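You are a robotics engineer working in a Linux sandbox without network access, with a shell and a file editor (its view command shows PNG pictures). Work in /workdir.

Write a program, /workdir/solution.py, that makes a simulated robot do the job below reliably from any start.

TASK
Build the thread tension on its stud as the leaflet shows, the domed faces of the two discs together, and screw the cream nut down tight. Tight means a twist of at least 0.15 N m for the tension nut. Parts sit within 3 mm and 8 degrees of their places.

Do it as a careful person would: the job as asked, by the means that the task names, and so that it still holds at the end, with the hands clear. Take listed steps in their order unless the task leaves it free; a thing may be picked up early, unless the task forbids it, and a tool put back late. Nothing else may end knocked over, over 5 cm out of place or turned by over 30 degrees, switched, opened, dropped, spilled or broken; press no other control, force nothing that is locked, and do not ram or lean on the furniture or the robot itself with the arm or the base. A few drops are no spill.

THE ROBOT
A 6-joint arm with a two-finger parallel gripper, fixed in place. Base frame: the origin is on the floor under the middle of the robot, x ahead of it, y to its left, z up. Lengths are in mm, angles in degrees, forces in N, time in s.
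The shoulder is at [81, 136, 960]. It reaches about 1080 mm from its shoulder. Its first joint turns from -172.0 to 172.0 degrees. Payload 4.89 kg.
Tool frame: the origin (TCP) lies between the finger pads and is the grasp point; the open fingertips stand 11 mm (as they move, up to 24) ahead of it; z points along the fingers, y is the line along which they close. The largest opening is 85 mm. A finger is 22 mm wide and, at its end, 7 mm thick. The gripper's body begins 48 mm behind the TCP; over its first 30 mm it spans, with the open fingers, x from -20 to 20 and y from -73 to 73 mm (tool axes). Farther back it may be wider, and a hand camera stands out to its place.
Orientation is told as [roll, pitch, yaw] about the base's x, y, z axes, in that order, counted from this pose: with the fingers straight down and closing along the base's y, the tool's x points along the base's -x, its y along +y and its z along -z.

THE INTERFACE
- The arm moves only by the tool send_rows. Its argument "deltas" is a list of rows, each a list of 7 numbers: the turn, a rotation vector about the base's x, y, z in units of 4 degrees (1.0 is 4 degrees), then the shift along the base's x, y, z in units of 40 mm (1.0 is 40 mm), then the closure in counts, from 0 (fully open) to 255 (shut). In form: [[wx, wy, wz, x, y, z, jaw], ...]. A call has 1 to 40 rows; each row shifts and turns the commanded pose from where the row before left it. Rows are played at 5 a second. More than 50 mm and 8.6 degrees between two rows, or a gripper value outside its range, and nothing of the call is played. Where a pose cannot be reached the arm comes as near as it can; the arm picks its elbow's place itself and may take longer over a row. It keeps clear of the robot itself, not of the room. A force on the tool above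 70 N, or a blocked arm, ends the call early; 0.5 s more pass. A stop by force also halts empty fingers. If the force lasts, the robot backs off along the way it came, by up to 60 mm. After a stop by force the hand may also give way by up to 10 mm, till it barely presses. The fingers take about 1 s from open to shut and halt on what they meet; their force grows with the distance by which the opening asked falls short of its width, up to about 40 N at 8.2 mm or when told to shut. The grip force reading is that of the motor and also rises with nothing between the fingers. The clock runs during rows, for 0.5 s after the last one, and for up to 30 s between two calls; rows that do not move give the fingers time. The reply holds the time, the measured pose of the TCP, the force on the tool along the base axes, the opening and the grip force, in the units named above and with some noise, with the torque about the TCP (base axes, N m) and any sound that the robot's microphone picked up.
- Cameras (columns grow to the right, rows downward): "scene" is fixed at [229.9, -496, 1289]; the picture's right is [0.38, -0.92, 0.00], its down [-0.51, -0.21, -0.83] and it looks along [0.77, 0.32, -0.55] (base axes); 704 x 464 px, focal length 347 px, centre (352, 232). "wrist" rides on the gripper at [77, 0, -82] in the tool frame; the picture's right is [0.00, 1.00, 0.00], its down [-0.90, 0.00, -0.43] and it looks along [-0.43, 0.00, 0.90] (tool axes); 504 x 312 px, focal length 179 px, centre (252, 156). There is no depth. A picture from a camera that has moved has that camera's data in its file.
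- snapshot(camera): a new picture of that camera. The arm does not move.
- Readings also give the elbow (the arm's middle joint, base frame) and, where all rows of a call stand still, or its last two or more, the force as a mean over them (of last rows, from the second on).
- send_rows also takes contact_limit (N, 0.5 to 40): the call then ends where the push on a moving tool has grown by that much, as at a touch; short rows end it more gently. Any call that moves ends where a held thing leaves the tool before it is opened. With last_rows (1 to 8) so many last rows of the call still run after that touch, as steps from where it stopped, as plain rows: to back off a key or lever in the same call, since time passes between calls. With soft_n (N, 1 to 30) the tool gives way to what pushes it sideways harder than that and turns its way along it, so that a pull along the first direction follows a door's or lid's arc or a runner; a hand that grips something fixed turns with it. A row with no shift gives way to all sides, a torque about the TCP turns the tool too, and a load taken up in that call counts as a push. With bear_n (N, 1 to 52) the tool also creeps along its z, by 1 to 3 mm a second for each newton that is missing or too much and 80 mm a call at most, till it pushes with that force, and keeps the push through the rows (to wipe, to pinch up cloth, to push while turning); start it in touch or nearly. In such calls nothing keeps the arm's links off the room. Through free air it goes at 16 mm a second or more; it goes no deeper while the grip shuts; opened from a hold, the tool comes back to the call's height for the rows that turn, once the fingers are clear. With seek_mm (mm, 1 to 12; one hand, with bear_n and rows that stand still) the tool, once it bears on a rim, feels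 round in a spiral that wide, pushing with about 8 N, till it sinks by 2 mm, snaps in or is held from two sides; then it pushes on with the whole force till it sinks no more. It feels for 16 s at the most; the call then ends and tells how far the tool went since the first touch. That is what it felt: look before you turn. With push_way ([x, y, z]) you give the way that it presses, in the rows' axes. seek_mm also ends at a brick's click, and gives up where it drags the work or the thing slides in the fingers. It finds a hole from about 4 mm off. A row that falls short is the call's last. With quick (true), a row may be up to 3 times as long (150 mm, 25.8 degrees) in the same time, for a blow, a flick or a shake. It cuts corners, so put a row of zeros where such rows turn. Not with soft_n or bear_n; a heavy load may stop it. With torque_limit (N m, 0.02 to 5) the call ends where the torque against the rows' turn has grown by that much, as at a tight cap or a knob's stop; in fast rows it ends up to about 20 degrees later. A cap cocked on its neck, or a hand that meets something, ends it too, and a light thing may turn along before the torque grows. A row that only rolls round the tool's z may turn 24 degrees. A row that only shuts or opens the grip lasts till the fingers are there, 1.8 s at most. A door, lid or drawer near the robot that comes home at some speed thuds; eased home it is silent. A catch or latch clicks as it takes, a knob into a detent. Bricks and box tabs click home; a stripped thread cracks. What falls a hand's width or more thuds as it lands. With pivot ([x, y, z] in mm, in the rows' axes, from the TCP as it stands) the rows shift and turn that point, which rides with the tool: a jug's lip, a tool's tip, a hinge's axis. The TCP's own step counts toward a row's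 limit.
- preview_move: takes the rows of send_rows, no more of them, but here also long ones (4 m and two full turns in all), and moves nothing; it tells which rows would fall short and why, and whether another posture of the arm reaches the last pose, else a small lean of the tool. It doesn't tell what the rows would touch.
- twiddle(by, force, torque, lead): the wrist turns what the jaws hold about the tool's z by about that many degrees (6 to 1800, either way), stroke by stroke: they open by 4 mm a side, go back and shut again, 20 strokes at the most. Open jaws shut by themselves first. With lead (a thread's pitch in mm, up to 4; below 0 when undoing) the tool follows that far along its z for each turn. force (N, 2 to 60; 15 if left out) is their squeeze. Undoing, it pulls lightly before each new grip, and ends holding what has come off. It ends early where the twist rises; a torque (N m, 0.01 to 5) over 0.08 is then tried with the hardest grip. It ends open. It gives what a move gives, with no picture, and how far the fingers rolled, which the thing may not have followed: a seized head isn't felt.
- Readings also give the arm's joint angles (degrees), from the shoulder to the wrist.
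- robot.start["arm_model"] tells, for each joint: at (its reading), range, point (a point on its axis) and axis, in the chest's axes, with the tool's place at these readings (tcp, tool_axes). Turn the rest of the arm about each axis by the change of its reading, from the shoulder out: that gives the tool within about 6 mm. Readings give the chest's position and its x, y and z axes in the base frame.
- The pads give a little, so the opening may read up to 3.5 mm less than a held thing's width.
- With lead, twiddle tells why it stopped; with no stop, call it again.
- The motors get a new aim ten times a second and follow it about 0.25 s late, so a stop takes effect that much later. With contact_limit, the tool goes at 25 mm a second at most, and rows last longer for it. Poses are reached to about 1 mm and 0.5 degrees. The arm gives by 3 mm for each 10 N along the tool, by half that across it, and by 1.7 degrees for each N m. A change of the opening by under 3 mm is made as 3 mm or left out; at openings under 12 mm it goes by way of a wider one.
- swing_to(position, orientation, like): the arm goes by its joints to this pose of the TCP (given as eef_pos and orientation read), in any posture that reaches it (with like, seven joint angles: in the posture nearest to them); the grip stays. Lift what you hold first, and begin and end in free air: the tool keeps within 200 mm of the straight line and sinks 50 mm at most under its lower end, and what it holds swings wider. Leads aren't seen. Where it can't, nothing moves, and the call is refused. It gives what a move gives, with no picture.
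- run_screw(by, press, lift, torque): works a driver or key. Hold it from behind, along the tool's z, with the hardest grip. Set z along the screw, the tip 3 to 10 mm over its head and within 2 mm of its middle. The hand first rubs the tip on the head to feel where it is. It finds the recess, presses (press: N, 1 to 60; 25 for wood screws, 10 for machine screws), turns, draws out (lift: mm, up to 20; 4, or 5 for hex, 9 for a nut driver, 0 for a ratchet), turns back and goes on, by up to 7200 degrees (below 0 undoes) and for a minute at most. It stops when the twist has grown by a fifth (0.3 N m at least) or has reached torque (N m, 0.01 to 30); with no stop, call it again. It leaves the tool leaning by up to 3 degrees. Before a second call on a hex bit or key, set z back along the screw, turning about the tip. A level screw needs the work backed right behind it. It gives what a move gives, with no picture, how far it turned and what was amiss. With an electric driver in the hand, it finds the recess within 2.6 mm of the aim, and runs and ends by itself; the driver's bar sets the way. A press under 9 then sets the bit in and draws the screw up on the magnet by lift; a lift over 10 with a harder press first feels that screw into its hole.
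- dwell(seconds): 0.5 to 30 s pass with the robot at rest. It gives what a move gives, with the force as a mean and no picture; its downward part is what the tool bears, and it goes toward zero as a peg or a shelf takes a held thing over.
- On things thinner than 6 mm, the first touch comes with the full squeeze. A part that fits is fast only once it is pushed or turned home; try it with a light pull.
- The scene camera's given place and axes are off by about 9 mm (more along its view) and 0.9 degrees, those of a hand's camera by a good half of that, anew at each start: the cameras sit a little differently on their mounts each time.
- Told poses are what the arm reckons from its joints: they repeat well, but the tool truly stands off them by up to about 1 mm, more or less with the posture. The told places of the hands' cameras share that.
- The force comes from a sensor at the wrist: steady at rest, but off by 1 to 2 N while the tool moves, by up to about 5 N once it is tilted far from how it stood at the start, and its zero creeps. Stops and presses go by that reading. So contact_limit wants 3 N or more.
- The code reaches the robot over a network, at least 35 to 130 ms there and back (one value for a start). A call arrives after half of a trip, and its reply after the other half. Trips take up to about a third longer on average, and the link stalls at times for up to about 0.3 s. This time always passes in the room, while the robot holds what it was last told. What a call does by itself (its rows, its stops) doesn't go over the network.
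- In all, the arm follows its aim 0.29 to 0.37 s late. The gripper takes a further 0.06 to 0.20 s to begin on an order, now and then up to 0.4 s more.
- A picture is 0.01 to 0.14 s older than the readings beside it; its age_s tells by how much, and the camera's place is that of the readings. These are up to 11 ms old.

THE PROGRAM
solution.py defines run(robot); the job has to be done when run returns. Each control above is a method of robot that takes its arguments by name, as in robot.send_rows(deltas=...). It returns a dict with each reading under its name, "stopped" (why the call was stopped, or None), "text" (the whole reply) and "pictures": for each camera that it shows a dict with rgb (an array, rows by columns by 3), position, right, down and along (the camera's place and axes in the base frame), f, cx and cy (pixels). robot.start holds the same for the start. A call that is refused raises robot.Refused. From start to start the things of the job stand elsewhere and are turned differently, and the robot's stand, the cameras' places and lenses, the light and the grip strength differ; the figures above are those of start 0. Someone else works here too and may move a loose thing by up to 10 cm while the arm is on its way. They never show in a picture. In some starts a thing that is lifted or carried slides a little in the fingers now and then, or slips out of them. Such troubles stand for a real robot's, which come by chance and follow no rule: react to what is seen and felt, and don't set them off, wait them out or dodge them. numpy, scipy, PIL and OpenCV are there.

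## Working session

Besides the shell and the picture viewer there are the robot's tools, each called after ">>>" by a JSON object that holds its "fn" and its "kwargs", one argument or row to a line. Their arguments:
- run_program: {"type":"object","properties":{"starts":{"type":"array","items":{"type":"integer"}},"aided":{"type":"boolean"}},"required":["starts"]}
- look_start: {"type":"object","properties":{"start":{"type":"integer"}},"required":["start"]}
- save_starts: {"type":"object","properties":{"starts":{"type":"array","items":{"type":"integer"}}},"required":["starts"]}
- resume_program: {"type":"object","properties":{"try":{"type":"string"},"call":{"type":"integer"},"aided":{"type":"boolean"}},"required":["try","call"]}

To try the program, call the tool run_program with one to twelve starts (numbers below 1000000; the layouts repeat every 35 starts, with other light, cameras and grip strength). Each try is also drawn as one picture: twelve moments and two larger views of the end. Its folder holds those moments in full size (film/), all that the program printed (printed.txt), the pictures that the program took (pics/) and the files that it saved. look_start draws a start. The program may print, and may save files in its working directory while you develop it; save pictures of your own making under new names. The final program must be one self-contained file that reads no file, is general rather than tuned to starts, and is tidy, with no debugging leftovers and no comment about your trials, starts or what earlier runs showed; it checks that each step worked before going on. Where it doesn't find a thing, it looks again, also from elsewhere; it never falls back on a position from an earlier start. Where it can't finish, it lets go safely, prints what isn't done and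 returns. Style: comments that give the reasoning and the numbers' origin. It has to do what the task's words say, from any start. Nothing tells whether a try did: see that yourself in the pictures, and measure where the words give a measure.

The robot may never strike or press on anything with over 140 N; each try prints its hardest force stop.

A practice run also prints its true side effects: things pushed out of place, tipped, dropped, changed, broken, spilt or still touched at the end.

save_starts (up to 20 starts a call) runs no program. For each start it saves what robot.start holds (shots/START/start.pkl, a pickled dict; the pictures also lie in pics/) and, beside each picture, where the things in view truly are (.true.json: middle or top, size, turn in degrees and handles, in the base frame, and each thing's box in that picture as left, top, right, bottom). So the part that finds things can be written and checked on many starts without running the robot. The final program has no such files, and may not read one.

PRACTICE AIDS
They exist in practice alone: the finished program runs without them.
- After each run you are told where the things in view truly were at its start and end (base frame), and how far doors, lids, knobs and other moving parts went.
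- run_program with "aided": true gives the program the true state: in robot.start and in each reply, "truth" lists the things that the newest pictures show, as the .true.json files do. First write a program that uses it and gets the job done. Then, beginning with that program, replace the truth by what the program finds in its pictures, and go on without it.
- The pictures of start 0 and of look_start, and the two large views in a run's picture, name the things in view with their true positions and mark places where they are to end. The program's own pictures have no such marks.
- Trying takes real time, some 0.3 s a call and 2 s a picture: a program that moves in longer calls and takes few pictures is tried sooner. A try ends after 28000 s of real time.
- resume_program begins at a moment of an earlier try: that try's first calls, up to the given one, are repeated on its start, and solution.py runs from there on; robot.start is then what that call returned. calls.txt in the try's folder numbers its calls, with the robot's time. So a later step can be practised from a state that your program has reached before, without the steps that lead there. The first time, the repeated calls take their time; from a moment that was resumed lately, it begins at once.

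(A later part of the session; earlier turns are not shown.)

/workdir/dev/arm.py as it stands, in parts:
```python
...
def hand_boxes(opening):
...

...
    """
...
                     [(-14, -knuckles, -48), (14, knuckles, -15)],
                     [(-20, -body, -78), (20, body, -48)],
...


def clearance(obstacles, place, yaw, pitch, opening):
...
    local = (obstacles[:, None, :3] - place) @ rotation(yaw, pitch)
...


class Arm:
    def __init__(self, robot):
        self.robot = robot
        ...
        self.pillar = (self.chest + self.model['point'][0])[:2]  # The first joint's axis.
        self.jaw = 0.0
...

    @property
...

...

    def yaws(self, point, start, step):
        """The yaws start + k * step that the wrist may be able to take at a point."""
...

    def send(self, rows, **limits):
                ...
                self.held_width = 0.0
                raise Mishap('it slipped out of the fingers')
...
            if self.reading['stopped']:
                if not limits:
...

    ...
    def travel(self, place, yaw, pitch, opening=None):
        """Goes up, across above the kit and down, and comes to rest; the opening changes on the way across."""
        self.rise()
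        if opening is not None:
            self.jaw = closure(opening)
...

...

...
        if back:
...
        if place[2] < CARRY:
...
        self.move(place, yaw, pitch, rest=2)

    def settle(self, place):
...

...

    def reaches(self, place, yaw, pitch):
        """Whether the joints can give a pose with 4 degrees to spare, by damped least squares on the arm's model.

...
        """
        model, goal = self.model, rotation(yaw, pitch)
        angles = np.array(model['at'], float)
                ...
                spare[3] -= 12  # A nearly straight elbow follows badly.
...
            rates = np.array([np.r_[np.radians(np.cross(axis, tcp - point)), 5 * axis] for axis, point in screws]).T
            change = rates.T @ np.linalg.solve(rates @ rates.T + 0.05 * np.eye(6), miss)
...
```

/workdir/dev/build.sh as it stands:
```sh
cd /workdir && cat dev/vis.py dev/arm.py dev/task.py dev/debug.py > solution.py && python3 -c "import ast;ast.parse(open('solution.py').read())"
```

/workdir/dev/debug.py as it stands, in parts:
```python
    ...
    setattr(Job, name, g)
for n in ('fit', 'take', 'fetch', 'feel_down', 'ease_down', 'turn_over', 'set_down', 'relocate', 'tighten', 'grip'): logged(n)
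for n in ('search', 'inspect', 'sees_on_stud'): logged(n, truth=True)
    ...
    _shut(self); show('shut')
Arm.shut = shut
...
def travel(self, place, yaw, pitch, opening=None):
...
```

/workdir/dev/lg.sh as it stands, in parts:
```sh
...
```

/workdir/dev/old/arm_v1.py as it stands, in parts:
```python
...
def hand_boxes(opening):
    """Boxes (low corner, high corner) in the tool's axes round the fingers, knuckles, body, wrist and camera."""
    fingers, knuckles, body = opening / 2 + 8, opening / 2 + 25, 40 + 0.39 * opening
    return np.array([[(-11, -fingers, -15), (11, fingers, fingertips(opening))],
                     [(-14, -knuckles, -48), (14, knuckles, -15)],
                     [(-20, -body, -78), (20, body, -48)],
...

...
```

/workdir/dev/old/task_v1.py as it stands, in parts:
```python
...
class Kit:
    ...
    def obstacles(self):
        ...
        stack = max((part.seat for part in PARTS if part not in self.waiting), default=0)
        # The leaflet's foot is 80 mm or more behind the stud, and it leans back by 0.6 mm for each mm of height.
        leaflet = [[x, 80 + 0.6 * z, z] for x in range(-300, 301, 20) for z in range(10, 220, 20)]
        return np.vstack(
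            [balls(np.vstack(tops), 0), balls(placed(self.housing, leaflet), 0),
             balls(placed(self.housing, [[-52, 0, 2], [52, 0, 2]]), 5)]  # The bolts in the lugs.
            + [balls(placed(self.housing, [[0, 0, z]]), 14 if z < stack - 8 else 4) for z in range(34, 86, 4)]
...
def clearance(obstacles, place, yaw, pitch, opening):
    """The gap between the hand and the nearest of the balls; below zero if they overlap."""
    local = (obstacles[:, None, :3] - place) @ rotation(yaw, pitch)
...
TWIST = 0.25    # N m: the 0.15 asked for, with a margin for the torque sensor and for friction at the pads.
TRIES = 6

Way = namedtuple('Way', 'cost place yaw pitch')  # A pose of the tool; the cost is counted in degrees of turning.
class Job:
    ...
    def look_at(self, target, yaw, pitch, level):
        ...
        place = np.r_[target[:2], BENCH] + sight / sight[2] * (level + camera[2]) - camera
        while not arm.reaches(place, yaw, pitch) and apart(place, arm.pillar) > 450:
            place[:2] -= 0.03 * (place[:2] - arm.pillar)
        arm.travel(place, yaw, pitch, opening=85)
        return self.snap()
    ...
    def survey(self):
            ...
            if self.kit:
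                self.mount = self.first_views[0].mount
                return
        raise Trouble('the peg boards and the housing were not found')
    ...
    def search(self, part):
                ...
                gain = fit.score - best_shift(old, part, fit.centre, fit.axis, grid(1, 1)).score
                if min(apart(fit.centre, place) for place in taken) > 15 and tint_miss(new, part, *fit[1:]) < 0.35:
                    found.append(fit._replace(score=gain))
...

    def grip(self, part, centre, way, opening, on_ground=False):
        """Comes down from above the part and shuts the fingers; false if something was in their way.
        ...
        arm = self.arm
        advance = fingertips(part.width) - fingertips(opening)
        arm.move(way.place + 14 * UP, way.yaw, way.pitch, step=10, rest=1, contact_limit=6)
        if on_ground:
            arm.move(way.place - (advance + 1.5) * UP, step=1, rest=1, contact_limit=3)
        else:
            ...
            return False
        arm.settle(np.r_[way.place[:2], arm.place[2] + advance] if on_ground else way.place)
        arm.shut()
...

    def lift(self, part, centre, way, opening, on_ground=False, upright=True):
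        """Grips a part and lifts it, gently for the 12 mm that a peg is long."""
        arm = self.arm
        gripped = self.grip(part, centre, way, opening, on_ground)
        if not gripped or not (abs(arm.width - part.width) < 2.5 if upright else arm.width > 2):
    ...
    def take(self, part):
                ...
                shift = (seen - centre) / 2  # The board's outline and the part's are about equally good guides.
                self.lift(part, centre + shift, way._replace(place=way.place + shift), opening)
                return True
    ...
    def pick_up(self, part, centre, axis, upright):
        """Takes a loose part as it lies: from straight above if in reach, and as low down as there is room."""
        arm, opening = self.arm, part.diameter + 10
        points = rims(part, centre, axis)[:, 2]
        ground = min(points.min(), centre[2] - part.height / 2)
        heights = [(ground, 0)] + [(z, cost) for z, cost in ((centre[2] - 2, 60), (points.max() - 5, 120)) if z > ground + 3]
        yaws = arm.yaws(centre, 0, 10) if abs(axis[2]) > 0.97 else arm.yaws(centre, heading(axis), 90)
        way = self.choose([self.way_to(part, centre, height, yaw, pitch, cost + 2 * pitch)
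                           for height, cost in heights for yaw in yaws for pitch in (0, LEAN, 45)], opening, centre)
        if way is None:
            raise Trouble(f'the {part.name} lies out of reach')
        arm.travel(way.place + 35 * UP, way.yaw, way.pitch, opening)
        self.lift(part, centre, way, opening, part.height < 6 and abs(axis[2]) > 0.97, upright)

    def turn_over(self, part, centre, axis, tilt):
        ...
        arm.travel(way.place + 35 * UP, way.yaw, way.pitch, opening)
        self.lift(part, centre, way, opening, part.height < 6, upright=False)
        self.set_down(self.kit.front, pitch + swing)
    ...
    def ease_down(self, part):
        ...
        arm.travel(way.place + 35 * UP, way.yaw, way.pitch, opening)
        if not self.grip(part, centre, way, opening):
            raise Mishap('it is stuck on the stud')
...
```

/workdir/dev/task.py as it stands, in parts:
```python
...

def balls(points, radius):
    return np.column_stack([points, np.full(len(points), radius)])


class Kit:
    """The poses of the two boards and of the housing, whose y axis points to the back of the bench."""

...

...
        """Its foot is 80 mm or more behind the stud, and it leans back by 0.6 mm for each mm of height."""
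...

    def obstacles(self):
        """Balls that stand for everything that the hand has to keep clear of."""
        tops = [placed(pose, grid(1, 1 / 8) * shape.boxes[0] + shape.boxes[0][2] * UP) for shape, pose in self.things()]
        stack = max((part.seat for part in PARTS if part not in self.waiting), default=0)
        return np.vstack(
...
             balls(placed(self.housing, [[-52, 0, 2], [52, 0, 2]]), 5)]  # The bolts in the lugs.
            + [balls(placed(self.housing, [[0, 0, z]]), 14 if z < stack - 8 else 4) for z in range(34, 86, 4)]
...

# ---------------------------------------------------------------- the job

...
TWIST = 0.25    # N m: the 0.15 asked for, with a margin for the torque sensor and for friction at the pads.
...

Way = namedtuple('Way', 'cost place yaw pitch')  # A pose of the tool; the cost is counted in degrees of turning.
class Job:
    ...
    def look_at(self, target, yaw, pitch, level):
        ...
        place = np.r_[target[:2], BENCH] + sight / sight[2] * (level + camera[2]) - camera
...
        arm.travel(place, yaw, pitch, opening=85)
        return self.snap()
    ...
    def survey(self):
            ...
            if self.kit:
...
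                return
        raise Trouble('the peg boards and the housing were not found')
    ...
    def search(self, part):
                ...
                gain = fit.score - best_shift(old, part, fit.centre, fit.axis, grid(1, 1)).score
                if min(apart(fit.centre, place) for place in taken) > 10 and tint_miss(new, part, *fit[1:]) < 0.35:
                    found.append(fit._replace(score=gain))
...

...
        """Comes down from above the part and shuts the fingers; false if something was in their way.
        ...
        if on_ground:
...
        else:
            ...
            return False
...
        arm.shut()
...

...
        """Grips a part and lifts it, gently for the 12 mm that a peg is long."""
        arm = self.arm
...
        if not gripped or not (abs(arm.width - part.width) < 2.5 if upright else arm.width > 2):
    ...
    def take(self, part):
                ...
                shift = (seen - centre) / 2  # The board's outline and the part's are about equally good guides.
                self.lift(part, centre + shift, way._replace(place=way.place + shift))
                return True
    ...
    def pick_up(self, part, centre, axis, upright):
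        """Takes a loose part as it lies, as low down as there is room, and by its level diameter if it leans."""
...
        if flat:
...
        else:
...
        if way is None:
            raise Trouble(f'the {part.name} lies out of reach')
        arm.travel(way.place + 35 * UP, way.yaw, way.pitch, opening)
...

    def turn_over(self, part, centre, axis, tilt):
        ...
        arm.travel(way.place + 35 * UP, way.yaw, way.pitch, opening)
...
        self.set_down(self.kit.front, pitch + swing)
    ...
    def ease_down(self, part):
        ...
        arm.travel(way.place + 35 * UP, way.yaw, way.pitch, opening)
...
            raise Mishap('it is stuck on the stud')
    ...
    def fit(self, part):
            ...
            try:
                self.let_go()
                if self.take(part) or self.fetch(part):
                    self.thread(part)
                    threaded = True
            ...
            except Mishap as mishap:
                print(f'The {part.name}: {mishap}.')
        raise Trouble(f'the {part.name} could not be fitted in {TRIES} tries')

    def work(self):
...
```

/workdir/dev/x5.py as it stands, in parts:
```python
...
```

View /workdir/dev/m1.png

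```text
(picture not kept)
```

```bash
cd /workdir && grep -c "def passes" dev/arm.py; cp dev/arm.py dev/old/arm_v1.py; cp dev/task.py dev/old/task_v1.py; python3 - <<'EOF'
def edit(p, pairs):
    s=open(p).read()
    for a,b in pairs:
        assert s.count(a)==1,(p,a,s.count(a))
        s=s.replace(a,b)
    open(p,'w').write(s)

t=open('dev/task.py').read()
clear=t[t.index("def clearance("):t.index("# ---------------------------------------------------------------- the job")]
edit('dev/arm.py',[
('''    """Boxes (low corner, high corner) in the tool's axes round the fingers, knuckles, body, wrist and camera."""
    fingers, knuckles, body = opening / 2 + 8, opening / 2 + 25, 40 + 0.39 * opening
    return np.array([[(-11, -fingers, -15), (11, fingers, fingertips(opening))],
''','''    """Boxes (low corner, high corner) in the tool's axes round each finger, the knuckles, body, wrist and camera.

    A finger's box takes in the 7 mm that it goes as it shuts on a part.
    """
    inner, outer, knuckles, body = opening / 2 - 7, opening / 2 + 8, opening / 2 + 25, 40 + 0.39 * opening
    return np.array([[(-11, inner, -15), (11, outer, fingertips(opening))],
                     [(-11, -outer, -15), (11, -inner, fingertips(opening))],
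'''),
("class Arm:\n", clear.replace('"""The gap between the hand and the nearest of the balls; below zero if they overlap."""','"""The gap between the hand and the nearest of some balls (x, y, z, radius); below zero if they overlap."""')+"class Arm:\n"),
("""        self.jaw = 0.0
        self.held_width = 0.0  # The opening at which a part is held, or 0.
""","""        self.jaw = 0.0
        self.held_width = 0.0         # The opening at which a part is held, or 0.
        self.tall = np.empty((0, 4))  # Balls that stand for what the hand cannot pass over.
"""),
("""                raise Mishap('it slipped out of the fingers')
""","""                raise Mishap('it slipped out of the fingers')
            if 'out of reach' in self.reading['text']:
                raise Mishap('the arm fell short of a pose')
"""),
("""        self.rise()
        if opening is not None:
            self.jaw = closure(opening)
        if place[2] < CARRY:
            self.move([*place[:2], CARRY], yaw, pitch)
        self.move(place, yaw, pitch, rest=2)
""","""        self.rise()
        if opening is not None:
            self.jaw = closure(opening)
        above = np.r_[place[:2], max(place[2], CARRY)]

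        def passable(back):
            ends = [*self.drawn_in(self.place, back), self.yaw, self.pitch], [*self.drawn_in(above, back), yaw, pitch]
            return all(self.passes(pose[:3], *pose[3:]) for pose in np.linspace(*ends, 9)[1:-1])

        # Wrist and camera swing out as the hand turns. Where there is no room for that, it turns nearer to the base.
        back = next(filter(passable, range(0, 301, 60)), 0)
        if back:
            self.move(self.drawn_in(self.place, back))
            self.move(self.drawn_in(above, back), yaw, pitch)
        if place[2] < CARRY:
            self.move(above, yaw, pitch)
        self.move(place, yaw, pitch, rest=2)
"""),
("""    def yaws(self, point, start, step):""","""    def drawn_in(self, point, distance):
        return point - turn(self.bearing(point)) @ [distance, 0, 0]

    def yaws(self, point, start, step):"""),
("""    def reaches(self, place, yaw, pitch):
        \"\"\"Whether the joints can give a pose with 4 degrees to spare, by damped least squares on the arm's model.\"\"\"
""","""    def passes(self, place, yaw, pitch):
        return clearance(self.tall, place, yaw, pitch, 85) > 0 and self.reaches(place, yaw, pitch)

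    def reaches(self, place, yaw, pitch):
        \"\"\"Whether the joints can give a pose with 4 degrees to spare, by damped least squares on the arm's model.

        The forearm's end is bulky: its joint has to stay 115 mm above the bench to clear the pegs.
        \"\"\"
"""),
("""                return spare[high > low].min() > 4
""","""                return spare[high > low].min() > 4 and screws[4][1][2] > BENCH + 115
"""),
])
edit('dev/task.py',[
(clear,""),
("""    def obstacles(self):
        \"\"\"Balls (x, y, z, radius) that stand for everything that the hand has to keep clear of.\"\"\"
        def balls(points, radius):
            return np.column_stack([points, np.full(len(points), radius)])

""","""    def leaflet(self):
        \"\"\"Its foot is 80 mm or more behind the stud, and it leans back by 0.6 mm for each mm of height.\"\"\"
        face = [[x, 80 + 0.6 * z, z] for x in range(-300, 301, 20) for z in range(10, 220, 20)]
        return balls(placed(self.housing, face), 0)

    def obstacles(self):
        \"\"\"Balls that stand for everything that the hand has to keep clear of.\"\"\"
"""),
("""        # The leaflet's foot is 80 mm or more behind the stud, and it leans back by 0.6 mm for each mm of height.
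        leaflet = [[x, 80 + 0.6 * z, z] for x in range(-300, 301, 20) for z in range(10, 220, 20)]
        return np.vstack(
            [balls(np.vstack(tops), 0), balls(placed(self.housing, leaflet), 0),
""","""        return np.vstack(
            [balls(np.vstack(tops), 0), self.leaflet(),
"""),
("class Kit:\n","""def balls(points, radius):
    return np.column_stack([points, np.full(len(points), radius)])


class Kit:
"""),
("""        while not arm.reaches(place, yaw, pitch) and apart(place, arm.pillar) > 450:
            place[:2] -= 0.03 * (place[:2] - arm.pillar)
""","""        while not arm.passes(place, yaw, pitch) and apart(place, arm.pillar) > 450:
            place = arm.drawn_in(place, 25)
"""),
("""                self.mount = self.first_views[0].mount
""","""                self.mount, self.arm.tall = self.first_views[0].mount, self.kit.leaflet()
"""),
("for place in taken) > 15 and","for place in taken) > 10 and"),
("""        advance = fingertips(part.width) - fingertips(opening)
""",""),
("arm.move(way.place - (advance + 1.5) * UP, step=1, rest=1, contact_limit=3)","arm.move(way.place - 3 * UP, step=1, rest=1, contact_limit=3)"),
("arm.settle(np.r_[way.place[:2], arm.place[2] + advance] if on_ground else way.place)","arm.settle(np.r_[way.place[:2], arm.place[2]] if on_ground else way.place)"),
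("    def grip(self, part, centre, way, opening, on_ground=False):","    def grip(self, centre, way, on_ground=False):"),
("    def lift(self, part, centre, way, opening, on_ground=False, upright=True):","    def lift(self, part, centre, way, on_ground=False, upright=True):"),
("gripped = self.grip(part, centre, way, opening, on_ground)","gripped = self.grip(centre, way, on_ground)"),
("way._replace(place=way.place + shift), opening)","way._replace(place=way.place + shift))"),
("self.lift(part, centre, way, opening, part.height < 6 and abs(axis[2]) > 0.97, upright)","self.lift(part, centre, way, flat and part.height < 6, upright)"),
("self.lift(part, centre, way, opening, part.height < 6, upright=False)","self.lift(part, centre, way, part.height < 6, upright=False)"),
("if not self.grip(part, centre, way, opening):","if not self.grip(centre, way):"),
("""        \"\"\"Takes a loose part as it lies: from straight above if in reach, and as low down as there is room.\"\"\"
        arm, opening = self.arm, part.diameter + 10
        points = rims(part, centre, axis)[:, 2]
        ground = min(points.min(), centre[2] - part.height / 2)
        heights = [(ground, 0)] + [(z, cost) for z, cost in ((centre[2] - 2, 60), (points.max() - 5, 120)) if z > ground + 3]
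        yaws = arm.yaws(centre, 0, 10) if abs(axis[2]) > 0.97 else arm.yaws(centre, heading(axis), 90)
        way = self.choose([self.way_to(part, centre, height, yaw, pitch, cost + 2 * pitch)
                           for height, cost in heights for yaw in yaws for pitch in (0, LEAN, 45)], opening, centre)
""","""        \"\"\"Takes a loose part as it lies, as low down as there is room, and by its level diameter if it leans.\"\"\"
        arm, opening, flat = self.arm, part.diameter + 10, abs(axis[2]) > 0.97
        rim = rims(part, centre, axis)[:, 2]
        ground = min(rim.min(), centre[2] - part.height / 2)
        heights = [(ground, 0), (max(ground, centre[2] - 2), 60), (max(ground, rim.max() - 5), 120)]
        if flat:
            yaws = [(yaw, 0) for yaw in arm.yaws(centre, 0, 10)]
        else:
            yaws = [(yaw, 1.5 * abs(wrapped(yaw - heading(axis), 180))) for yaw in arm.yaws(centre, heading(axis), 30)]
        # Fingertips that stand square on the ground ride up a disc's dome; their corners catch its rim.
        pitches = (LEAN, 45) if part in DISCS else (0, LEAN, 45)
        way = self.choose([self.way_to(part, centre, height, yaw, pitch, high + askew + 2 * pitch)
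                           for height, high in heights for yaw, askew in yaws for pitch in pitches], opening, centre)
"""),
("TRIES = 6\n","TRIES = 8       # For each part.\n"),
("""            try:
                if self.take(part) or self.fetch(part):""","""            try:
                self.let_go()
                if self.take(part) or self.fetch(part):"""),
("""                print(f'The {part.name}: {mishap}.')
                self.let_go()
""","""                print(f'The {part.name}: {mishap}.')
"""),
])
edit('dev/debug.py',[("'grip', 'let_go'): logged(n)","'grip'): logged(n)"),
("Arm.shut = shut","""Arm.shut = shut
_drawn = Arm.travel
def travel(self, place, yaw, pitch, opening=None):
    moves = []; _move = self.move
    self.move = lambda *a, **k: (moves.append(1), _move(*a, **k))[1]
    low = self.place[2] < CARRY - 3
    try: _drawn(self, place, yaw, pitch, opening)
    finally: del self.move
    if len(moves) > 1 + low + (place[2] < CARRY): note('DETOUR', np.array(place), yaw, pitch)
Arm.travel = travel""")])
EOF
sed -i 's/^Job.thread = thread$/Job.thread = thread/' dev/x5.py; python3 dev/build.py dev/x5.py; python3 dev/t19.py | cut -c1-150
```

```text
0
014_start10 err 1.6 spot [-20. -80.] room 54 front(boards) [-80, -62] pick -0 put -30 z21 cost 30
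014_start11 err 2.5 spot [-20. -80.] room 54 front(boards) [-53, -15] pick 0 put -20 z21 cost 20
014_start2 err 0.8 spot [ -0. -80.] room 52 front(boards) [-28, -78] pick -0 put -20 z21 cost 20
014_start21 err 1.2 spot [  0. -80.] room 54 front(boards) [-55, -12] pick 5 put 0 z21 cost 0
014_start26 err 1.9 spot [  0. -80.] room 54 front(boards) [-85, -40] pick -0 put 0 z21 cost 0
014_start32 err 0.7 spot [ -0. -80.] room 54 front(boards) [-64, -77] pick -0 put 0 z21 cost 0
014_start4 err 1.8 spot [ -0. -80.] room 50 front(boards) [-69, -84] pick -0 put -30 z45 cost 305
014_start5 err 1.4 spot [  0. -80.] room 52 front(boards) [-27, -85] pick -0 put -20 z21 cost 77
014_start6 err 1.3 spot [ -0. -80.] room 54 front(boards) [-28, -57] pick 0 put -20 z21 cost 20
014_start7 err 1.5 spot [ -0. -70.] room 44 front(boards) [5, -54] pick -0 put -40 z21 cost 94
014_start8 err 0.9 spot [-50. -80.] room 55 front(boards) [-108, -59] pick -0 put -20 z21 cost 20
014_start9 err 0.9 spot [  0. -80.] room 54 front(boards) [-96, -38] pick 0 put -30 z21 cost 30
017_start12 err 1.2 spot [ -0. -80.] room 54 front(boards) [-88, -9] pick -0 put -20 z21 cost 20
017_start13 err 1.1 spot [ 30. -80.] room 51 front(boards) [-5, -90] pick 0 put -20 z33 cost 170
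017_start14 err 1.2 spot [ 30. -90.] room 51 front(boards) [-74, -98] pick -0 put -20 z45 cost 260
017_start15 err 0.9 spot [-10. -70.] room 44 front(boards) [-84, -70] pick 0 put -20 z27 cost 93
017_start16 err 1.2 spot [ -0. -80.] room 54 front(boards) [-78, -51] pick 0 put -30 z21 cost 30
017_start17 err 0.6 spot [  0. -80.] room 54 front(boards) [-72, -5] pick 0 put -30 z21 cost 30
017_start18 err 0.9 spot [-70. -70.] room 49 front(boards) [-19, -33] pick -0 put -30 z27 cost 104
017_start19 err 1.8 spot [  0. -80.] room 54 front(boards) [-62, -40] pick 0 put -30 z21 cost 30
017_start20 err 1.2 spot [-30. -90.] room 47 front(boards) [-80, -18] pick -0 put -20 z21 cost 20
017_start22 err 1.1 spot [ -0. -80.] room 54 front(boards) [-88, -22] pick -0 put -20 z21 cost 20
017_start23 err 1.6 spot [-80. -60.] room 50 front(boards) [-111, -40] pick -0 put -20 z21 cost 91
017_start24 err 1.2 spot [  0. -80.] room 54 front(boards) [-86, -74] pick -0 put -30 z21 cost 30
018_start23 err 1.5 spot [-80. -60.] room 50 front(boards) [-111, -40] pick -0 put -20 z21 cost 92
018_start25 err 1.4 spot [  0. -80.] room 54 front(boards) [-61, -25] pick -0 put -20 z21 cost 20
018_start27 err 1.0 spot [ -0. -80.] room 54 front(boards) [-23, -63] pick -0 put -30 z21 cost 30
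018_start28 err 1.4 spot [ -0. -80.] room 54 front(boards) [-81, -28] pick -0 put -20 z21 cost 20
018_start29 err 0.5 spot [  0. -80.] room 54 front(boards) [-70, -84] pick 0 put -20 z21 cost 30
018_start30 err 0.6 spot [  0. -80.] room 54 front(boards) [-96, -51] pick 0 put -30 z21 cost 30
```

>>> {"fn": "run_program", "kwargs": {
  "starts": [0,5,9,15],
  "aided": true
}}

```text
start 0: the program ran to its end; ended at 1182 s after 679 calls; force stops 0; side effects: none; picture: runs/026_start0/film.png
truly, at the start (base frame, mm): check spring barrel middle [595.0, -369.0, 770.0], turned -172.0 degrees; felt washer middle [902.0, -480.0, 766.0], turned 173.0 degrees; tension disc middle [604.0, -428.0, 766.0], turned -172.0 degrees; tension disc middle [910.0, -421.0, 766.0], turned 173.0 degrees; release washer middle [651.0, -360.0, 766.0], turned -172.0 degrees; cone spring middle [854.0, -414.0, 772.0], turned 173.0 degrees; stop washer middle [659.0, -420.0, 766.0], turned -172.0 degrees; tension nut middle [847.0, -474.0, 770.0], turned 173.0 degrees
truly, at the end (base frame, mm): check spring barrel middle [720.0, -488.0, 777.0], turned -112.0 degrees; felt washer middle [720.0, -488.0, 785.0], turned -112.0 degrees; tension disc middle [720.0, -488.0, 789.0], turned 153.0 degrees; tension disc middle [720.0, -488.0, 793.0], turned -100.0 degrees; release washer middle [720.0, -488.0, 797.0], turned 114.0 degrees; cone spring middle [720.0, -488.0, 807.0], turned -36.0 degrees; stop washer middle [654.0, -414.0, 763.0], turned -121.0 degrees; tension nut middle [1008.0, -516.0, 753.0], turned 0.0 degrees; peg board middle [878.0, -447.0, 754.0], turned 173.0 degrees; thumb nut middle [1051.0, -448.0, 770.0], turned 180.0 degrees; return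 spring middle [1107.0, -448.0, 789.0], turned 180.0 degrees; ram middle [1077.0, -538.0, 794.0], turned -180.0 degrees; peg board middle [1135.0, -448.0, 754.0], turned -180.0 degrees; pivot pin middle [1135.0, -538.0, 769.0], turned -180.0 degrees; thumb nut middle [1163.0, -448.0, 770.0], turned 180.0 degrees; pin rack middle [1135.0, -538.0, 758.0], turned -180.0 degrees
The check spring barrel: it slipped out of the fingers.
The felt washer: it slipped out of the fingers.
The disc with its dome up: it slipped out of the fingers.
The disc with its dome up: it slipped out of the fingers.
The disc with its dome up: it could not be gripped.
The disc with its dome down: it slipped out of the fingers.
The release washer: it slipped out of the fingers.
The release washer: it could not be gripped.
The cone spring: it slipped out of the fingers.
The tension nut: it slipped out of the fingers.
Stopped: the tension nut lies out of reach. Not fitted: tension nut.

start 5: the program ran to its end; ended at 1317 s after 679 calls; force stops 0; side effects: none; picture: runs/026_start5/film.png
truly, at the start (base frame, mm): check spring barrel middle [320.0, 528.0, 770.0], turned -116.0 degrees; tension disc middle [374.0, 502.0, 766.0], turned -116.0 degrees; stop washer middle [399.0, 552.0, 766.0], turned -116.0 degrees; tension nut middle [340.0, 765.0, 770.0], turned -71.0 degrees; blue plug middle [448.0, 185.0, 747.0], turned -90.0 degrees; yellow plug middle [457.0, 235.0, 748.0], turned -90.0 degrees; yellow plug middle [457.0, 345.0, 748.0], turned -90.0 degrees; yellow lead middle [324.0, 290.0, 743.0]
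truly, at the end (base frame, mm): tension disc middle [388.0, 670.0, 789.0], turned -110.0 degrees; tension disc middle [388.0, 670.0, 793.0], turned 156.0 degrees; release washer middle [388.0, 670.0, 797.0], turned -123.0 degrees; cone spring middle [388.0, 670.0, 807.0], turned -146.0 degrees; tension nut middle [388.0, 670.0, 825.0], turned -95.0 degrees; leaflet middle [574.0, 661.0, 873.0], turned -93.0 degrees; peg board middle [360.0, 540.0, 754.0], turned -116.0 degrees; peg board middle [303.0, 782.0, 754.0], turned -71.0 degrees; thumb nut middle [348.0, 1001.0, 770.0], turned -90.0 degrees; yellow plug middle [457.0, 345.0, 748.0], turned -90.0 degrees; ram middle [438.0, 1027.0, 794.0], turned -90.0 degrees; return spring middle [348.0, 1057.0, 789.0], turned -90.0 degrees; yellow lead middle [324.0, 290.0, 743.0]; edge fence middle [523.0, 1050.0, 753.0], turned -90.0 degrees; pivot pin middle [438.0, 1085.0, 769.0], turned -90.0 degrees
The check spring barrel: it slipped out of the fingers.
The check spring barrel: stopped in row 1: the held thing left the tool; the commanded pose is now the measured one.
The felt washer: it slipped out of the fingers.
The disc with its dome up: it slipped out of the fingers.
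The disc with its dome down: it slipped out of the fingers.
The release washer: it slipped out of the fingers.
The cone spring: it slipped out of the fingers.
The stop washer: it slipped out of the fingers.
The tension nut: it slipped out of the fingers.
All eight parts are on the stud and the nut is tight.

start 9: the program ran to its end; ended at 420 s after 244 calls; force stops 0; side effects: none; picture: runs/026_start9/film.png
truly, at the start (base frame, mm): check spring barrel middle [537.0, -307.0, 770.0], turned 169.0 degrees; tension disc middle [525.0, -365.0, 766.0], turned 169.0 degrees; tension nut middle [859.0, -431.0, 770.0], turned -178.0 degrees; blue plug middle [235.0, -499.0, 747.0], turned 180.0 degrees; yellow plug middle [285.0, -507.0, 748.0], turned -180.0 degrees; yellow lead middle [340.0, -374.0, 743.0]; yellow plug middle [395.0, -507.0, 748.0], turned 180.0 degrees
truly, at the end (base frame, mm): check spring barrel middle [720.0, -438.0, 777.0], turned -100.0 degrees; felt washer middle [858.0, -431.0, 778.0], turned -178.0 degrees; tension disc middle [525.0, -365.0, 766.0], turned 169.0 degrees; tension disc middle [912.0, -368.0, 766.0], turned -178.0 degrees; release washer middle [592.0, -317.0, 766.0], turned 169.0 degrees; cone spring middle [856.0, -371.0, 772.0], turned -178.0 degrees; tension nut middle [859.0, -431.0, 770.0], turned -178.0 degrees; peg board middle [559.0, -341.0, 754.0], turned 169.0 degrees; peg board middle [885.0, -400.0, 754.0], turned -178.0 degrees; leaflet middle [720.0, -622.0, 873.0], turned -179.0 degrees; yellow plug middle [395.0, -507.0, 748.0], turned 180.0 degrees; yellow lead middle [340.0, -374.0, 743.0]; thumb nut middle [1051.0, -398.0, 770.0], turned 180.0 degrees; ram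 middle [1077.0, -488.0, 794.0], turned -180.0 degrees; return spring middle [1107.0, -398.0, 789.0], turned 180.0 degrees
The check spring barrel: it slipped out of the fingers.
The felt washer: it slipped out of the fingers.
The felt washer: it is nowhere to be seen.
The felt washer: it is nowhere to be seen.
The felt washer: it is nowhere to be seen.
The felt washer: it is nowhere to be seen.
The felt washer: it is nowhere to be seen.
The felt washer: it is nowhere to be seen.
The felt washer: it is nowhere to be seen.
Stopped: the felt washer could not be fitted in 8 tries. Not fitted: felt washer, disc with its dome up, disc with its dome down, release washer, cone spring, stop washer, tension nut.

start 15: the program ran to its end; ended at 1181 s after 679 calls; force stops 0; side effects: none; picture: runs/026_start15/film.png
truly, at the start (base frame, mm): check spring barrel middle [611.0, -313.0, 770.0], turned 146.0 degrees; felt washer middle [892.0, -381.0, 766.0], turned -153.0 degrees; tension disc middle [578.0, -363.0, 766.0], turned 146.0 degrees; tension disc middle [865.0, -328.0, 766.0], turned -153.0 degrees; release washer middle [658.0, -344.0, 766.0], turned 146.0 degrees; cone spring middle [815.0, -353.0, 772.0], turned -153.0 degrees; stop washer middle [624.0, -394.0, 766.0], turned 146.0 degrees; tension nut middle [842.0, -406.0, 770.0], turned -153.0 degrees; peg board middle [618.0, -353.0, 754.0], turned 146.0 degrees; yellow lead middle [340.0, -374.0, 743.0]; yellow plug middle [395.0, -507.0, 748.0], turned 180.0 degrees
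truly, at the end (base frame, mm): tension disc middle [720.0, -438.0, 789.0], turned -67.0 degrees; tension disc middle [785.0, -412.0, 742.0], turned 14.0 degrees; release washer middle [658.0, -344.0, 766.0], turned 146.0 degrees; cone spring middle [815.0, -353.0, 772.0], turned -153.0 degrees; stop washer middle [624.0, -394.0, 766.0], turned 146.0 degrees; tension nut middle [843.0, -407.0, 770.0], turned -153.0 degrees; peg board middle [854.0, -367.0, 754.0], turned -153.0 degrees; peg board middle [618.0, -353.0, 754.0], turned 146.0 degrees; leaflet middle [686.0, -643.0, 873.0], turned 180.0 degrees; thumb nut middle [1051.0, -398.0, 770.0], turned 180.0 degrees; ram middle [1077.0, -488.0, 794.0], turned -180.0 degrees; return spring middle [1107.0, -398.0, 789.0], turned 180.0 degrees; peg board middle [1135.0, -398.0, 754.0], turned -180.0 degrees; edge fence middle [1100.0, -573.0, 753.0], turned 180.0 degrees; pin rack middle [1135.0, -488.0, 758.0], turned -180.0 degrees; ball knob middle [1170.0, -320.0, 755.0], turned 180.0 degrees
The check spring barrel: it slipped out of the fingers.
The felt washer: it slipped out of the fingers.
The disc with its dome up: it slipped out of the fingers.
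The disc with its dome up: it could not be gripped.
The disc with its dome up: it could not be gripped.
The disc with its dome up: it could not be gripped.
The disc with its dome up: it could not be gripped.
The disc with its dome up: it could not be gripped.
The disc with its dome up: stopped in row 1: the arm was blocked (arm near the robot's body); the commanded pose is now the measured one.
The disc with its dome down: it slipped out of the fingers.
The disc with its dome down: it could not be gripped.
The disc with its dome down: it could not be gripped.
The disc with its dome down: it could not be gripped.
The disc with its dome down: it could not be gripped.
The disc with its dome down: it could not be gripped.
The disc with its dome down: it could not be gripped.
The disc with its dome down: it could not be gripped.
Stopped: the disc with its dome down could not be fitted in 8 tries. Not fitted: disc with its dome down, release washer, cone spring, stop washer, tension nut.
```

```bash
cd /workdir && n=$(grep -n "fit cone_spring" runs/026_start0/log.txt | head -1 | cut -d: -f1); sed -n "$n,+22p" runs/026_start0/log.txt | sed -e 's/\(\.[0-9]\)[0-9]\b/\1/g' | cut -c1-170; echo; grep -c DETOUR runs/026*/log.txt; grep -h -A1 -B1 "DROP stop" runs/026_start5/log.txt | cut -c1-150
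```

```text
fit cone_spring -> None
choose -> (0.3, [ 658.9 -418.0 781.1 ], 116.5, 30.0)
likeness stop_washer 0.0 [-2.7 2.2 0. ]
relocate stop_washer -> None
choose -> (0.3, [ 658.9 -418.0 781.1 ], 116.5, 30.0)
likeness stop_washer 0.0 [-2.2 2.7 0. ]
take stop_washer -> False
search stop_washer -> None truth 165_look_at (([ 654. -414. 763.], 90))
fetch stop_washer -> False
likeness stop_washer 0.4 [-1. 4.2 0. ]
sees_on_stud stop_washer -> True truth 167_sees_on_stud (([ 654. -414. 763.], 90))
ease_down stop_washer -> None
fit stop_washer -> None
choose -> (4.5, [ 845.8 -471.0 781.0], 100.9, 30.0)
likeness tension_nut 0.7 [ 0. -1. 0.]
  > shut 1135.3 (846.3, -471.8, 781.1) (-0.1, 29.8, 100.7) F (-2.2, 1.6, 0.2) w 24.0 40.0  
grip [ 846.2 -473.8 770. ] (4.5, [ 845.8 -471.5 781.0], 100.9, 30.0) False -> True
take tension_nut -> True
DROP tension_nut [ 748.6 -484.3 873.4]
choose -> (0.0, [ 718.9 -485.9 843.0], 113.5, 30.0)
  > MISHAP 1142.8 (715.2, -487.6, 872.7) (-0.3, 30.0, 113.4) F (-1.9, 1.1, 0.1) w 0.0 32.2  
choose -> (4.5, [ 845.8 -471.0 781.0], 100.9, 30.0)
likeness tension_nut -0.0 [-3.7 3.7 0. ]

runs/026_start0/log.txt:4
runs/026_start15/log.txt:2
runs/026_start5/log.txt:2
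runs/026_start9/log.txt:0
take stop_washer -> True
DROP stop_washer [390.2 643. 873.6]
choose -> (0.00, [386.26 669.27 842.79], 213.92, 30.00)
```

```bash
cd /workdir && s=15; n=$(grep -n "DROP disc" runs/026_start$s/log.txt | head -1 | cut -d: -f1); dev/lg.sh 026_start$s "$n,\$p" 165 | grep -v -E "let_go|RAISED|search.*truth.*\]|^[0-9]+:choose|DETOUR" | sed -e 's/disc_with_its_//' -e 's/inspect \(dome_[a-z]*\) \[[^]]*\]/inspect/' | head -64
```

```text
65:DROP dome_up [ 688.1 -421. 872.9]
67:  > MISHAP 249.8 (714.6, -438, 873.2) (0.1, 30, 116.5) F (1.5, 1.3, -1.3) w 0 33.4  
74:inspect -> (0.6, [ 655.4 -424.2 742. ], [-0. -0. -1.]) truth 044_look_at (([ 656. -425. 745.], 162), ([ 865. -328. 766
77:  > STOP 296.4 (650.2, -420.2, 781.8) (0.3, -40.1, -40.1) F (1.2, 2, 0.7) w 37.6 0.1 row4 contact
78:  > STOP 297.8 (650, -420.2, 781.5) (0.4, -40.1, -40.1) F (1.1, 1.8, 0.3) w 37.6 0.1 row4 contact
79:grip [ 655.4 -424.2 742. ] (124.2, [ 650.2 -419.8 765.1], -40, -40) True -> False
88:inspect -> (0.6, [ 656.6 -427.2 742. ], [-0. -0. -1.]) truth 055_look_at (([ 656. -425. 745.], 162), ([ 865. -328. 766
91:  > STOP 349.1 (650.1, -423.7, 780) (0.3, -40.2, -30.4) F (1.3, 1.7, -0.3) w 37.6 0 row4 contact
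92:grip [ 656.6 -427.2 742. ] (285.7, [ 650.8 -423.8 765.1], -30, -40) True -> False
101:inspect -> (0.6, [ 655.1 -425.4 742. ], [-0. -0. -1.]) truth 066_look_at (([ 656. -425. 745.], 162), ([ 865. -328. 7
104:  > STOP 398.8 (649.8, -421, 781.6) (0.1, -39.9, -40) F (1, 1.9, 0) w 37.6 0.1 row4 contact
105:  > STOP 400 (649.6, -420.9, 781.4) (0.2, -39.9, -40) F (1.1, 2, 0.3) w 37.6 0.1 row3 contact
106:grip [ 655.1 -425.4 742. ] (425.2, [ 650.0 -421.1 765.1], -40, -40) True -> False
115:inspect -> (0.6, [ 656.9 -425.4 742. ], [-0. -0. -1.]) truth 077_look_at (([ 656. -425. 745.], 162), ([ 865. -328. 7
118:  > STOP 449.6 (651.6, -422.8, 781.4) (-0.1, -39.8, -29.9) F (1, 2, 0.3) w 38 0.1 row3 contact
119:  > STOP 450.8 (651.5, -422.8, 781.3) (0, -39.8, -29.9) F (1.2, 1.8, 0.5) w 38 0.1 row3 contact
120:grip [ 656.9 -425.4 742. ] (583.7, [ 651.1 -422.1 765.1], -30, -40) True -> False
129:inspect -> (0.6, [ 656.6 -427.4 742. ], [-0. -0. -1.]) truth 088_look_at (([ 656. -425. 745.], 162), ([ 865. -328. 7
132:  > STOP 503.4 (650.5, -425.5, 768.9) (0.1, -39.8, -20.4) F (0.7, 1.4, -0.1) w 38.4 0.1 row13 contact
133:grip [ 656.6 -427.4 742. ] (740.3, [ 650.3 -425.1 765.1], -20, -40) True -> False
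142:inspect -> (0.6, [ 656.9 -427.7 742. ], [-0. -0. -1.]) truth 099_look_at (([ 656. -425. 745.], 162), ([ 865. -328. 76
145:  > STOP 555.9 (650, -425.5, 764.3) (0.1, -40, -20) F (1.6, 0.8, 0.6) w 38 0.1 row19 contact
146:  > shut 561.4 (650.4, -425.9, 765.1) (0.1, -40, -20) F (1.1, -0.1, 1.6) w 27 41.9  
147:grip [ 656.9 -427.7 742. ] (889.4, [ 650.6 -425.4 765.1], -20, -40) True -> True
149:set_down 89.8 68 -> None
150:turn_over dome_up [ 656.9 -427.7 742. ] [-0. -0. -1.] 180 -> True
151:inspect -> (0.6, [ 729.0 -380.6 742. ], [-0. -0. -1.]) truth 107_look_at (([ 730. -381. 742.], 180), ([ 865. -328. 76
154:  > STOP 618.3 (729.6, -373.6, 764.4) (-0.1, -39.9, -89.9) F (2.6, 0.6, 1.1) w 37.2 0.1 row17 contact
155:  > shut 623.8 (729.6, -373.7, 765.1) (0, -40, -90) F (3.1, 0.9, 1.4) w 26.2 41.5  
156:grip [ 729.0 -380.6 742. ] (52.7, [ 729.0 -373.9 765.1], -90, -40) True -> True
158:  > MISHAP 639.4 (736.8, -345.8, 766.9) (-0.5, 67.8, 69.5) F (3.4, 2.1, 0) w 39.5 0 stopped in row 1: the arm was blocked (arm near the robot's body); the comman
168:inspect -> (0.7, [ 713.2 -388.8 742. ], [-0. -0. -1.]) truth 118_look_at (([ 714. -388. 742.], 180), ([ 865. -328. 76
171:  > STOP 693.4 (712.9, -381.9, 764.4) (0.2, -39.9, -90) F (2.8, 1.1, 0.4) w 38 0.1 row18 contact
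172:  > shut 695.5 (712.8, -381.5, 765) (0.1, -39.9, -90) F (2.3, 1.1, 2.0) w 28.1 41.6  
173:grip [ 713.2 -388.8 742. ] (60.0, [ 713.2 -382.1 765.1], -90, -40) True -> True
175:set_down 89.8 68 -> None
176:turn_over dome_up [ 713.2 -388.8 742. ] [-0. -0. -1.] 180 -> True
177:inspect -> (0.7, [ 729.6 -346.6 742. ], [0. 0. 1.]) truth 126_look_at (([ 731. -347. 742.], 0), ([ 865. -328. 766.],
180:  > STOP 749.9 (729.1, -344.3, 765.2) (-0.1, 30.1, 109.8) F (2.1, 0, 0.4) w 37.6 0.1 row18 contact
181:  > shut 752 (728.7, -344.4, 766) (0, 30.1, 109.8) F (1.4, 0.1, 1.3) w 26.2 41.4  
182:grip [ 729.6 -346.6 742. ] (63.1, [ 728.8 -344.5 765.9 ], 110, 30) True -> True
183:fetch dome_up -> True
185:  > STOP 761.9 (715.4, -436.4, 852.1) (-0.2, 30.4, 116.3) F (1.9, 0.7, 0.8) w 26.2 42.1 row17 contact
186:  > seek 770.3 (717.8, -435.3, 836.1) (-0.7, 30.1, 116) F (1.9, 0.9, 0.7) w 26.2 41.8 sank
187:  > seek 776.8 (718.3, -435.3, 813) (-0.6, 30.1, 116) F (2.0, 0.7, 0.9) w 26.2 41.5 sank
188:feel_down dome_up 86 766.1 -> (46.9, True)
190:sees_on_stud dome_up -> True truth 127_sees_on_stud (([ 720. -438. 789.], 0), ([ 865. -328. 766.], 180))
194:  > shut 788.5 (864.2, -325.6, 780.8) (-0.1, 30.1, 98.7) F (1.7, 0.5, 0.8) w 26.2 42  
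195:grip [ 864.5 -327.9 766. ] (7.2, [ 864.2 -325.6 780.9 ], 98.8, 30) False -> True
197:DROP dome_down [ 786.4 -385.8 873.6]
199:  > MISHAP 795.9 (714.3, -438.1, 872.5) (-0.1, 29.7, 116.7) F (2, 0.6, -0.9) w 0 33.7  
206:inspect -> (0.6, [ 778.4 -406.5 742. ], [-0. -0. -1.]) truth 139_look_at (([ 720. -438. 789.], 0), ([ 779. -407. 74
209:  > STOP 848.9 (780.4, -399.8, 780.3) (-0.3, -40.1, -109.8) F (2.6, 1.3, 1.2) w 37.6 0.1 row4 contact
210:grip [ 778.4 -406.5 742. ] (115.8, [ 780.7 -400.2 765.1], -110, -40) True -> False
219:inspect -> (0.6, [ 778.2 -406.5 742. ], [-0. -0. -1.]) truth 150_look_at (([ 720. -438. 789.], 0), ([ 779. -407. 74
222:  > STOP 902.2 (780.6, -399.3, 779.8) (0.1, -40.3, -110.2) F (2.6, 0.8, 1.2) w 38 0.6 row4 contact
223:grip [ 778.2 -406.5 742. ] (265.7, [ 780.5 -400.2 765.1], -110, -40) True -> False
232:inspect -> (0.6, [ 778.2 -406.2 742. ], [-0. -0. -1.]) truth 161_look_at (([ 720. -438. 789.], 0), ([ 779. -407. 7
235:  > STOP 957.6 (780.7, -400, 780.5) (-0.2, -40.2, -109.6) F (2.4, 1.2, 2) w 38.4 0.2 row3 contact
236:grip [ 778.2 -406.2 742. ] (415.4, [ 780.5 -399.9 765.1], -110, -40) True -> False
245:inspect -> (0.6, [ 778.2 -406.5 742. ], [-0. -0. -1.]) truth 172_look_at (([ 720. -438. 789.], 0), ([ 779. -407. 7
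248:  > STOP 1010.9 (780.4, -399.5, 779.7) (-0.2, -39.8, -110) F (2.5, 1.2, 1) w 38 0.6 row3 contact
249:grip [ 778.2 -406.5 742. ] (564.7, [ 780.5 -400.2 765.1], -110, -40) True -> False
258:inspect -> (0.6, [ 777.9 -406.5 742. ], [-0. -0. -1.]) truth 183_look_at (([ 720. -438. 789.], 0), ([ 779. -407. 74
```

```bash
cd /workdir && cat > dev/t23.py <<'EOF'
exec(open('/workdir/dev/load.py').read())
r,v=rec('runs/026_start15/044_look_at.pkl'); k=Kit(r['job']['boards'],r['job']['housing'])
for done,place,yaw in ((3,(650.2,-420.2,781.8),-40.1),(3,(650.1,-423.7,780),-30.4),(3,(651.6,-422.8,781.4),-29.9),(3,(650.5,-425.5,768.9),-20.4),(3,(650,-425.5,764.3),-20),(4,(780.4,-399.8,780.3),-109.8),(3,(729.6,-373.6,764.4),-89.9)):
    k.waiting=list(PARTS[done:]); ob=k.obstacles(); R=rotation(yaw,-40)
    L=(ob[:,:3]-place)@R
    # nearest things to the camera box, stretched sideways
    m=(L[:,0]>25)&(L[:,0]<115)&(L[:,2]<-55)&(L[:,2]>-130)&(abs(L[:,1])<70)
    idx=np.argsort(abs(L[m][:,1]))[:3]
    print(place,yaw,'gap %.1f'%clearance(ob,np.array(place),yaw,-40,38),[np.r_[L[m][i],ob[m][i,3]].round().tolist() for i in idx])
    g=[]
    for b in hand_boxes(38):
        o=np.maximum(b[0]-L,L-b[1]); d=np.linalg.norm(np.maximum(o,0),axis=1)-ob[:,3]; i=d.argmin(); g.append((round(d[i]),L[i].round().tolist()))
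    print('     ',g)
EOF
python3 dev/t23.py
```

```text
(650.2, -420.2, 781.8) -40.1 gap -0.3 [[113.0, 2.0, -56.0, 0.0], [112.0, -5.0, -55.0, 0.0], [114.0, 10.0, -56.0, 0.0]]
      [(0, [-3.0, 25.0, 22.0]), (14, [25.0, -22.0, 18.0]), (17, [31.0, 4.0, -8.0]), (32, [37.0, 3.0, -15.0]), (43, [79.0, -3.0, -51.0]), (16, [79.0, -3.0, -51.0])]
(650.1, -423.7, 780) -30.4 gap -0.2 [[113.0, -3.0, -58.0, 0.0], [113.0, 4.0, -58.0, 0.0], [113.0, -10.0, -58.0, 0.0]]
      [(0, [-6.0, 25.0, 22.0]), (16, [-19.0, -3.0, 33.0]), (16, [30.0, 13.0, -10.0]), (30, [36.0, 13.0, -17.0]), (41, [79.0, 16.0, -53.0]), (14, [79.0, 16.0, -53.0])]
(651.6, -422.8, 781.4) -29.9 gap 0.5 [[114.0, -3.0, -58.0, 0.0], [114.0, 4.0, -57.0, 0.0], [115.0, -11.0, -58.0, 0.0]]
      [(0, [-5.0, 23.0, 23.0]), (14, [-17.0, -5.0, 33.0]), (18, [32.0, 12.0, -9.0]), (31, [38.0, 11.0, -17.0]), (43, [80.0, 15.0, -53.0]), (14, [80.0, 15.0, -53.0])]
(650.5, -425.5, 768.9) -20.4 gap 4.7 [[96.0, 10.0, -59.0, 0.0], [102.0, 11.0, -63.0, 0.0], [107.0, 13.0, -68.0, 0.0]]
      [(5, [-16.0, 23.0, 16.0]), (8, [2.0, -6.0, 33.0]), (7, [22.0, 21.0, -17.0]), (20, [28.0, 21.0, -25.0]), (30, [69.0, 34.0, -60.0]), (8, [105.0, 20.0, -66.0])]
(650, -425.5, 764.3) -20 gap 2.4 [[88.0, 9.0, -58.0, 0.0], [93.0, 11.0, -62.0, 0.0], [98.0, 12.0, -66.0, 0.0]]
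      [(2, [13.0, 22.0, 5.0]), (5, [-1.0, -6.0, 30.0]), (4, [19.0, 22.0, -20.0]), (16, [24.0, 21.0, -28.0]), (25, [66.0, 35.0, -63.0]), (3, [102.0, 21.0, -70.0])]
(780.4, -399.8, 780.3) -109.8 gap -0.2 [[111.0, 39.0, -56.0, 0.0], [115.0, 44.0, -59.0, 0.0], [111.0, 49.0, -56.0, 0.0]]
      [(10, [18.0, 34.0, 22.0]), (0, [-6.0, -16.0, 22.0]), (7, [17.0, 48.0, -8.0]), (24, [39.0, 16.0, -33.0]), (39, [46.0, 16.0, -39.0]), (22, [107.0, 34.0, -53.0])]
(729.6, -373.6, 764.4) -89.9 gap 15.1 []
      [(20, [-31.0, 15.0, 23.0]), (20, [-31.0, -25.0, 23.0]), (15, [23.0, -46.0, -3.0]), (24, [26.0, -65.0, -27.0]), (56, [27.0, -67.0, -28.0]), (56, [43.0, -46.0, -20.0])]
```

```bash
cd /workdir && cat > dev/t24.py <<'EOF'
exec(open('/workdir/dev/load.py').read())
import collections
D=collections.defaultdict(list)
files=sorted(glob.glob('runs/019*/*sees_on_stud.pkl')+glob.glob('runs/02[146]*/*sees_on_stud.pkl')+glob.glob('runs/01[47]*/*after.pkl'))
for f in files:
    r,v=rec(f); j=r['job']
    if j.get('housing') is None: continue
    k=Kit(j['boards'],j['housing'])
    stud=placed(k.housing,[0,0,0])
    T=[t for t in r.get('truth') or [] if apart(t['centre'],stud)<4 and t['name'].split()[-1] in ('barrel','washer','disc','spring','nut')]
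    if not T: continue
    top=max(t['centre'][2] for t in T)
    idx=[i for i,p in enumerate(PARTS) if abs(k.on_stud(p,TIP-1 if p is NUT else p.seat)[2]-top)<1.6]
    if not idx: continue
    i=idx[0]
    for n,pos in ((i,1),(i+1,0)):
        if n>7: continue
        p=PARTS[n]; c=k.on_stud(p,TIP-1 if p is NUT else p.seat)
        row=[]
        for reach in (4.5,1.5):
            fit=fit_flat([v],p,c,reach); row+=[fit.score,tint_miss([v],p,fit.centre)]
        row.append(right_way_up(v,p,fit.centre) if p in DISCS else 0)
        D[p.name,pos].append(row+[f])
pickle.dump(dict(D),open('dev/onstud.pkl','wb'))
for p in PARTS:
    for pos in (1,0):
        a=np.array([r[:5] for r in D[p.name,pos]],float)
        if len(a): print(p.name[:22].ljust(22),pos,len(a),'old',np.percentile(a[:,0]-a[:,1],[0,50,100]),'rim',np.percentile(a[:,2],[0,50,100]),'tint',np.percentile(a[:,3],[0,50,100]),'up %.2f'%a[:,4].mean())
EOF
python3 dev/t24.py
```

```text
check spring barrel    1 42 old [0.59 0.91 0.97] rim [0.71 0.96 1.  ] tint [0.02 0.05 0.16] up 0.00
felt washer            1 31 old [0.54 0.81 0.87] rim [0.75 0.93 0.99] tint [0.08 0.11 0.26] up 0.00
felt washer            0 42 old [-0.16 -0.06  0.13] rim [0.36 0.45 0.56] tint [0.55 0.57 0.73] up 0.00
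disc with its dome up  1 31 old [0.59 0.77 0.91] rim [0.61 0.8  0.93] tint [0.02 0.03 0.06] up 0.74
disc with its dome up  0 31 old [-0.14  0.35  0.42] rim [0.73 0.96 1.  ] tint [0.54 0.62 1.  ] up 0.87
disc with its dome dow 1 30 old [0.51 0.72 0.87] rim [0.55 0.76 0.9 ] tint [0.02 0.05 0.09] up 0.97
disc with its dome dow 0 31 old [0.53 0.72 0.86] rim [0.55 0.75 0.88] tint [0.01 0.03 0.05] up 0.23
release washer         1 25 old [0.53 0.87 0.95] rim [0.73 0.97 1.  ] tint [0.03 0.1  0.22] up 0.00
release washer         0 30 old [0.49 0.78 0.88] rim [0.59 0.82 0.91] tint [0.02 0.06 0.11] up 0.00
cone spring            1 26 old [0.67 0.82 0.92] rim [0.69 0.83 0.94] tint [0.   0.02 0.06] up 0.00
cone spring            0 25 old [-0.07  0.43  0.91] rim [0.72 0.98 1.  ] tint [0.02 0.54 0.75] up 0.00
stop washer            1 25 old [0.26 0.66 0.82] rim [0.48 0.72 0.84] tint [0.01 0.04 0.36] up 0.00
stop washer            0 26 old [0.06 0.49 0.63] rim [0.29 0.72 0.97] tint [0.31 0.37 0.41] up 0.00
tension nut            1 23 old [0.57 0.72 0.82] rim [0.62 0.74 0.82] tint [0.   0.02 0.09] up 0.00
tension nut            0 25 old [0.13 0.27 0.52] rim [0.25 0.51 0.63] tint [0.16 0.27 0.38] up 0.00
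```

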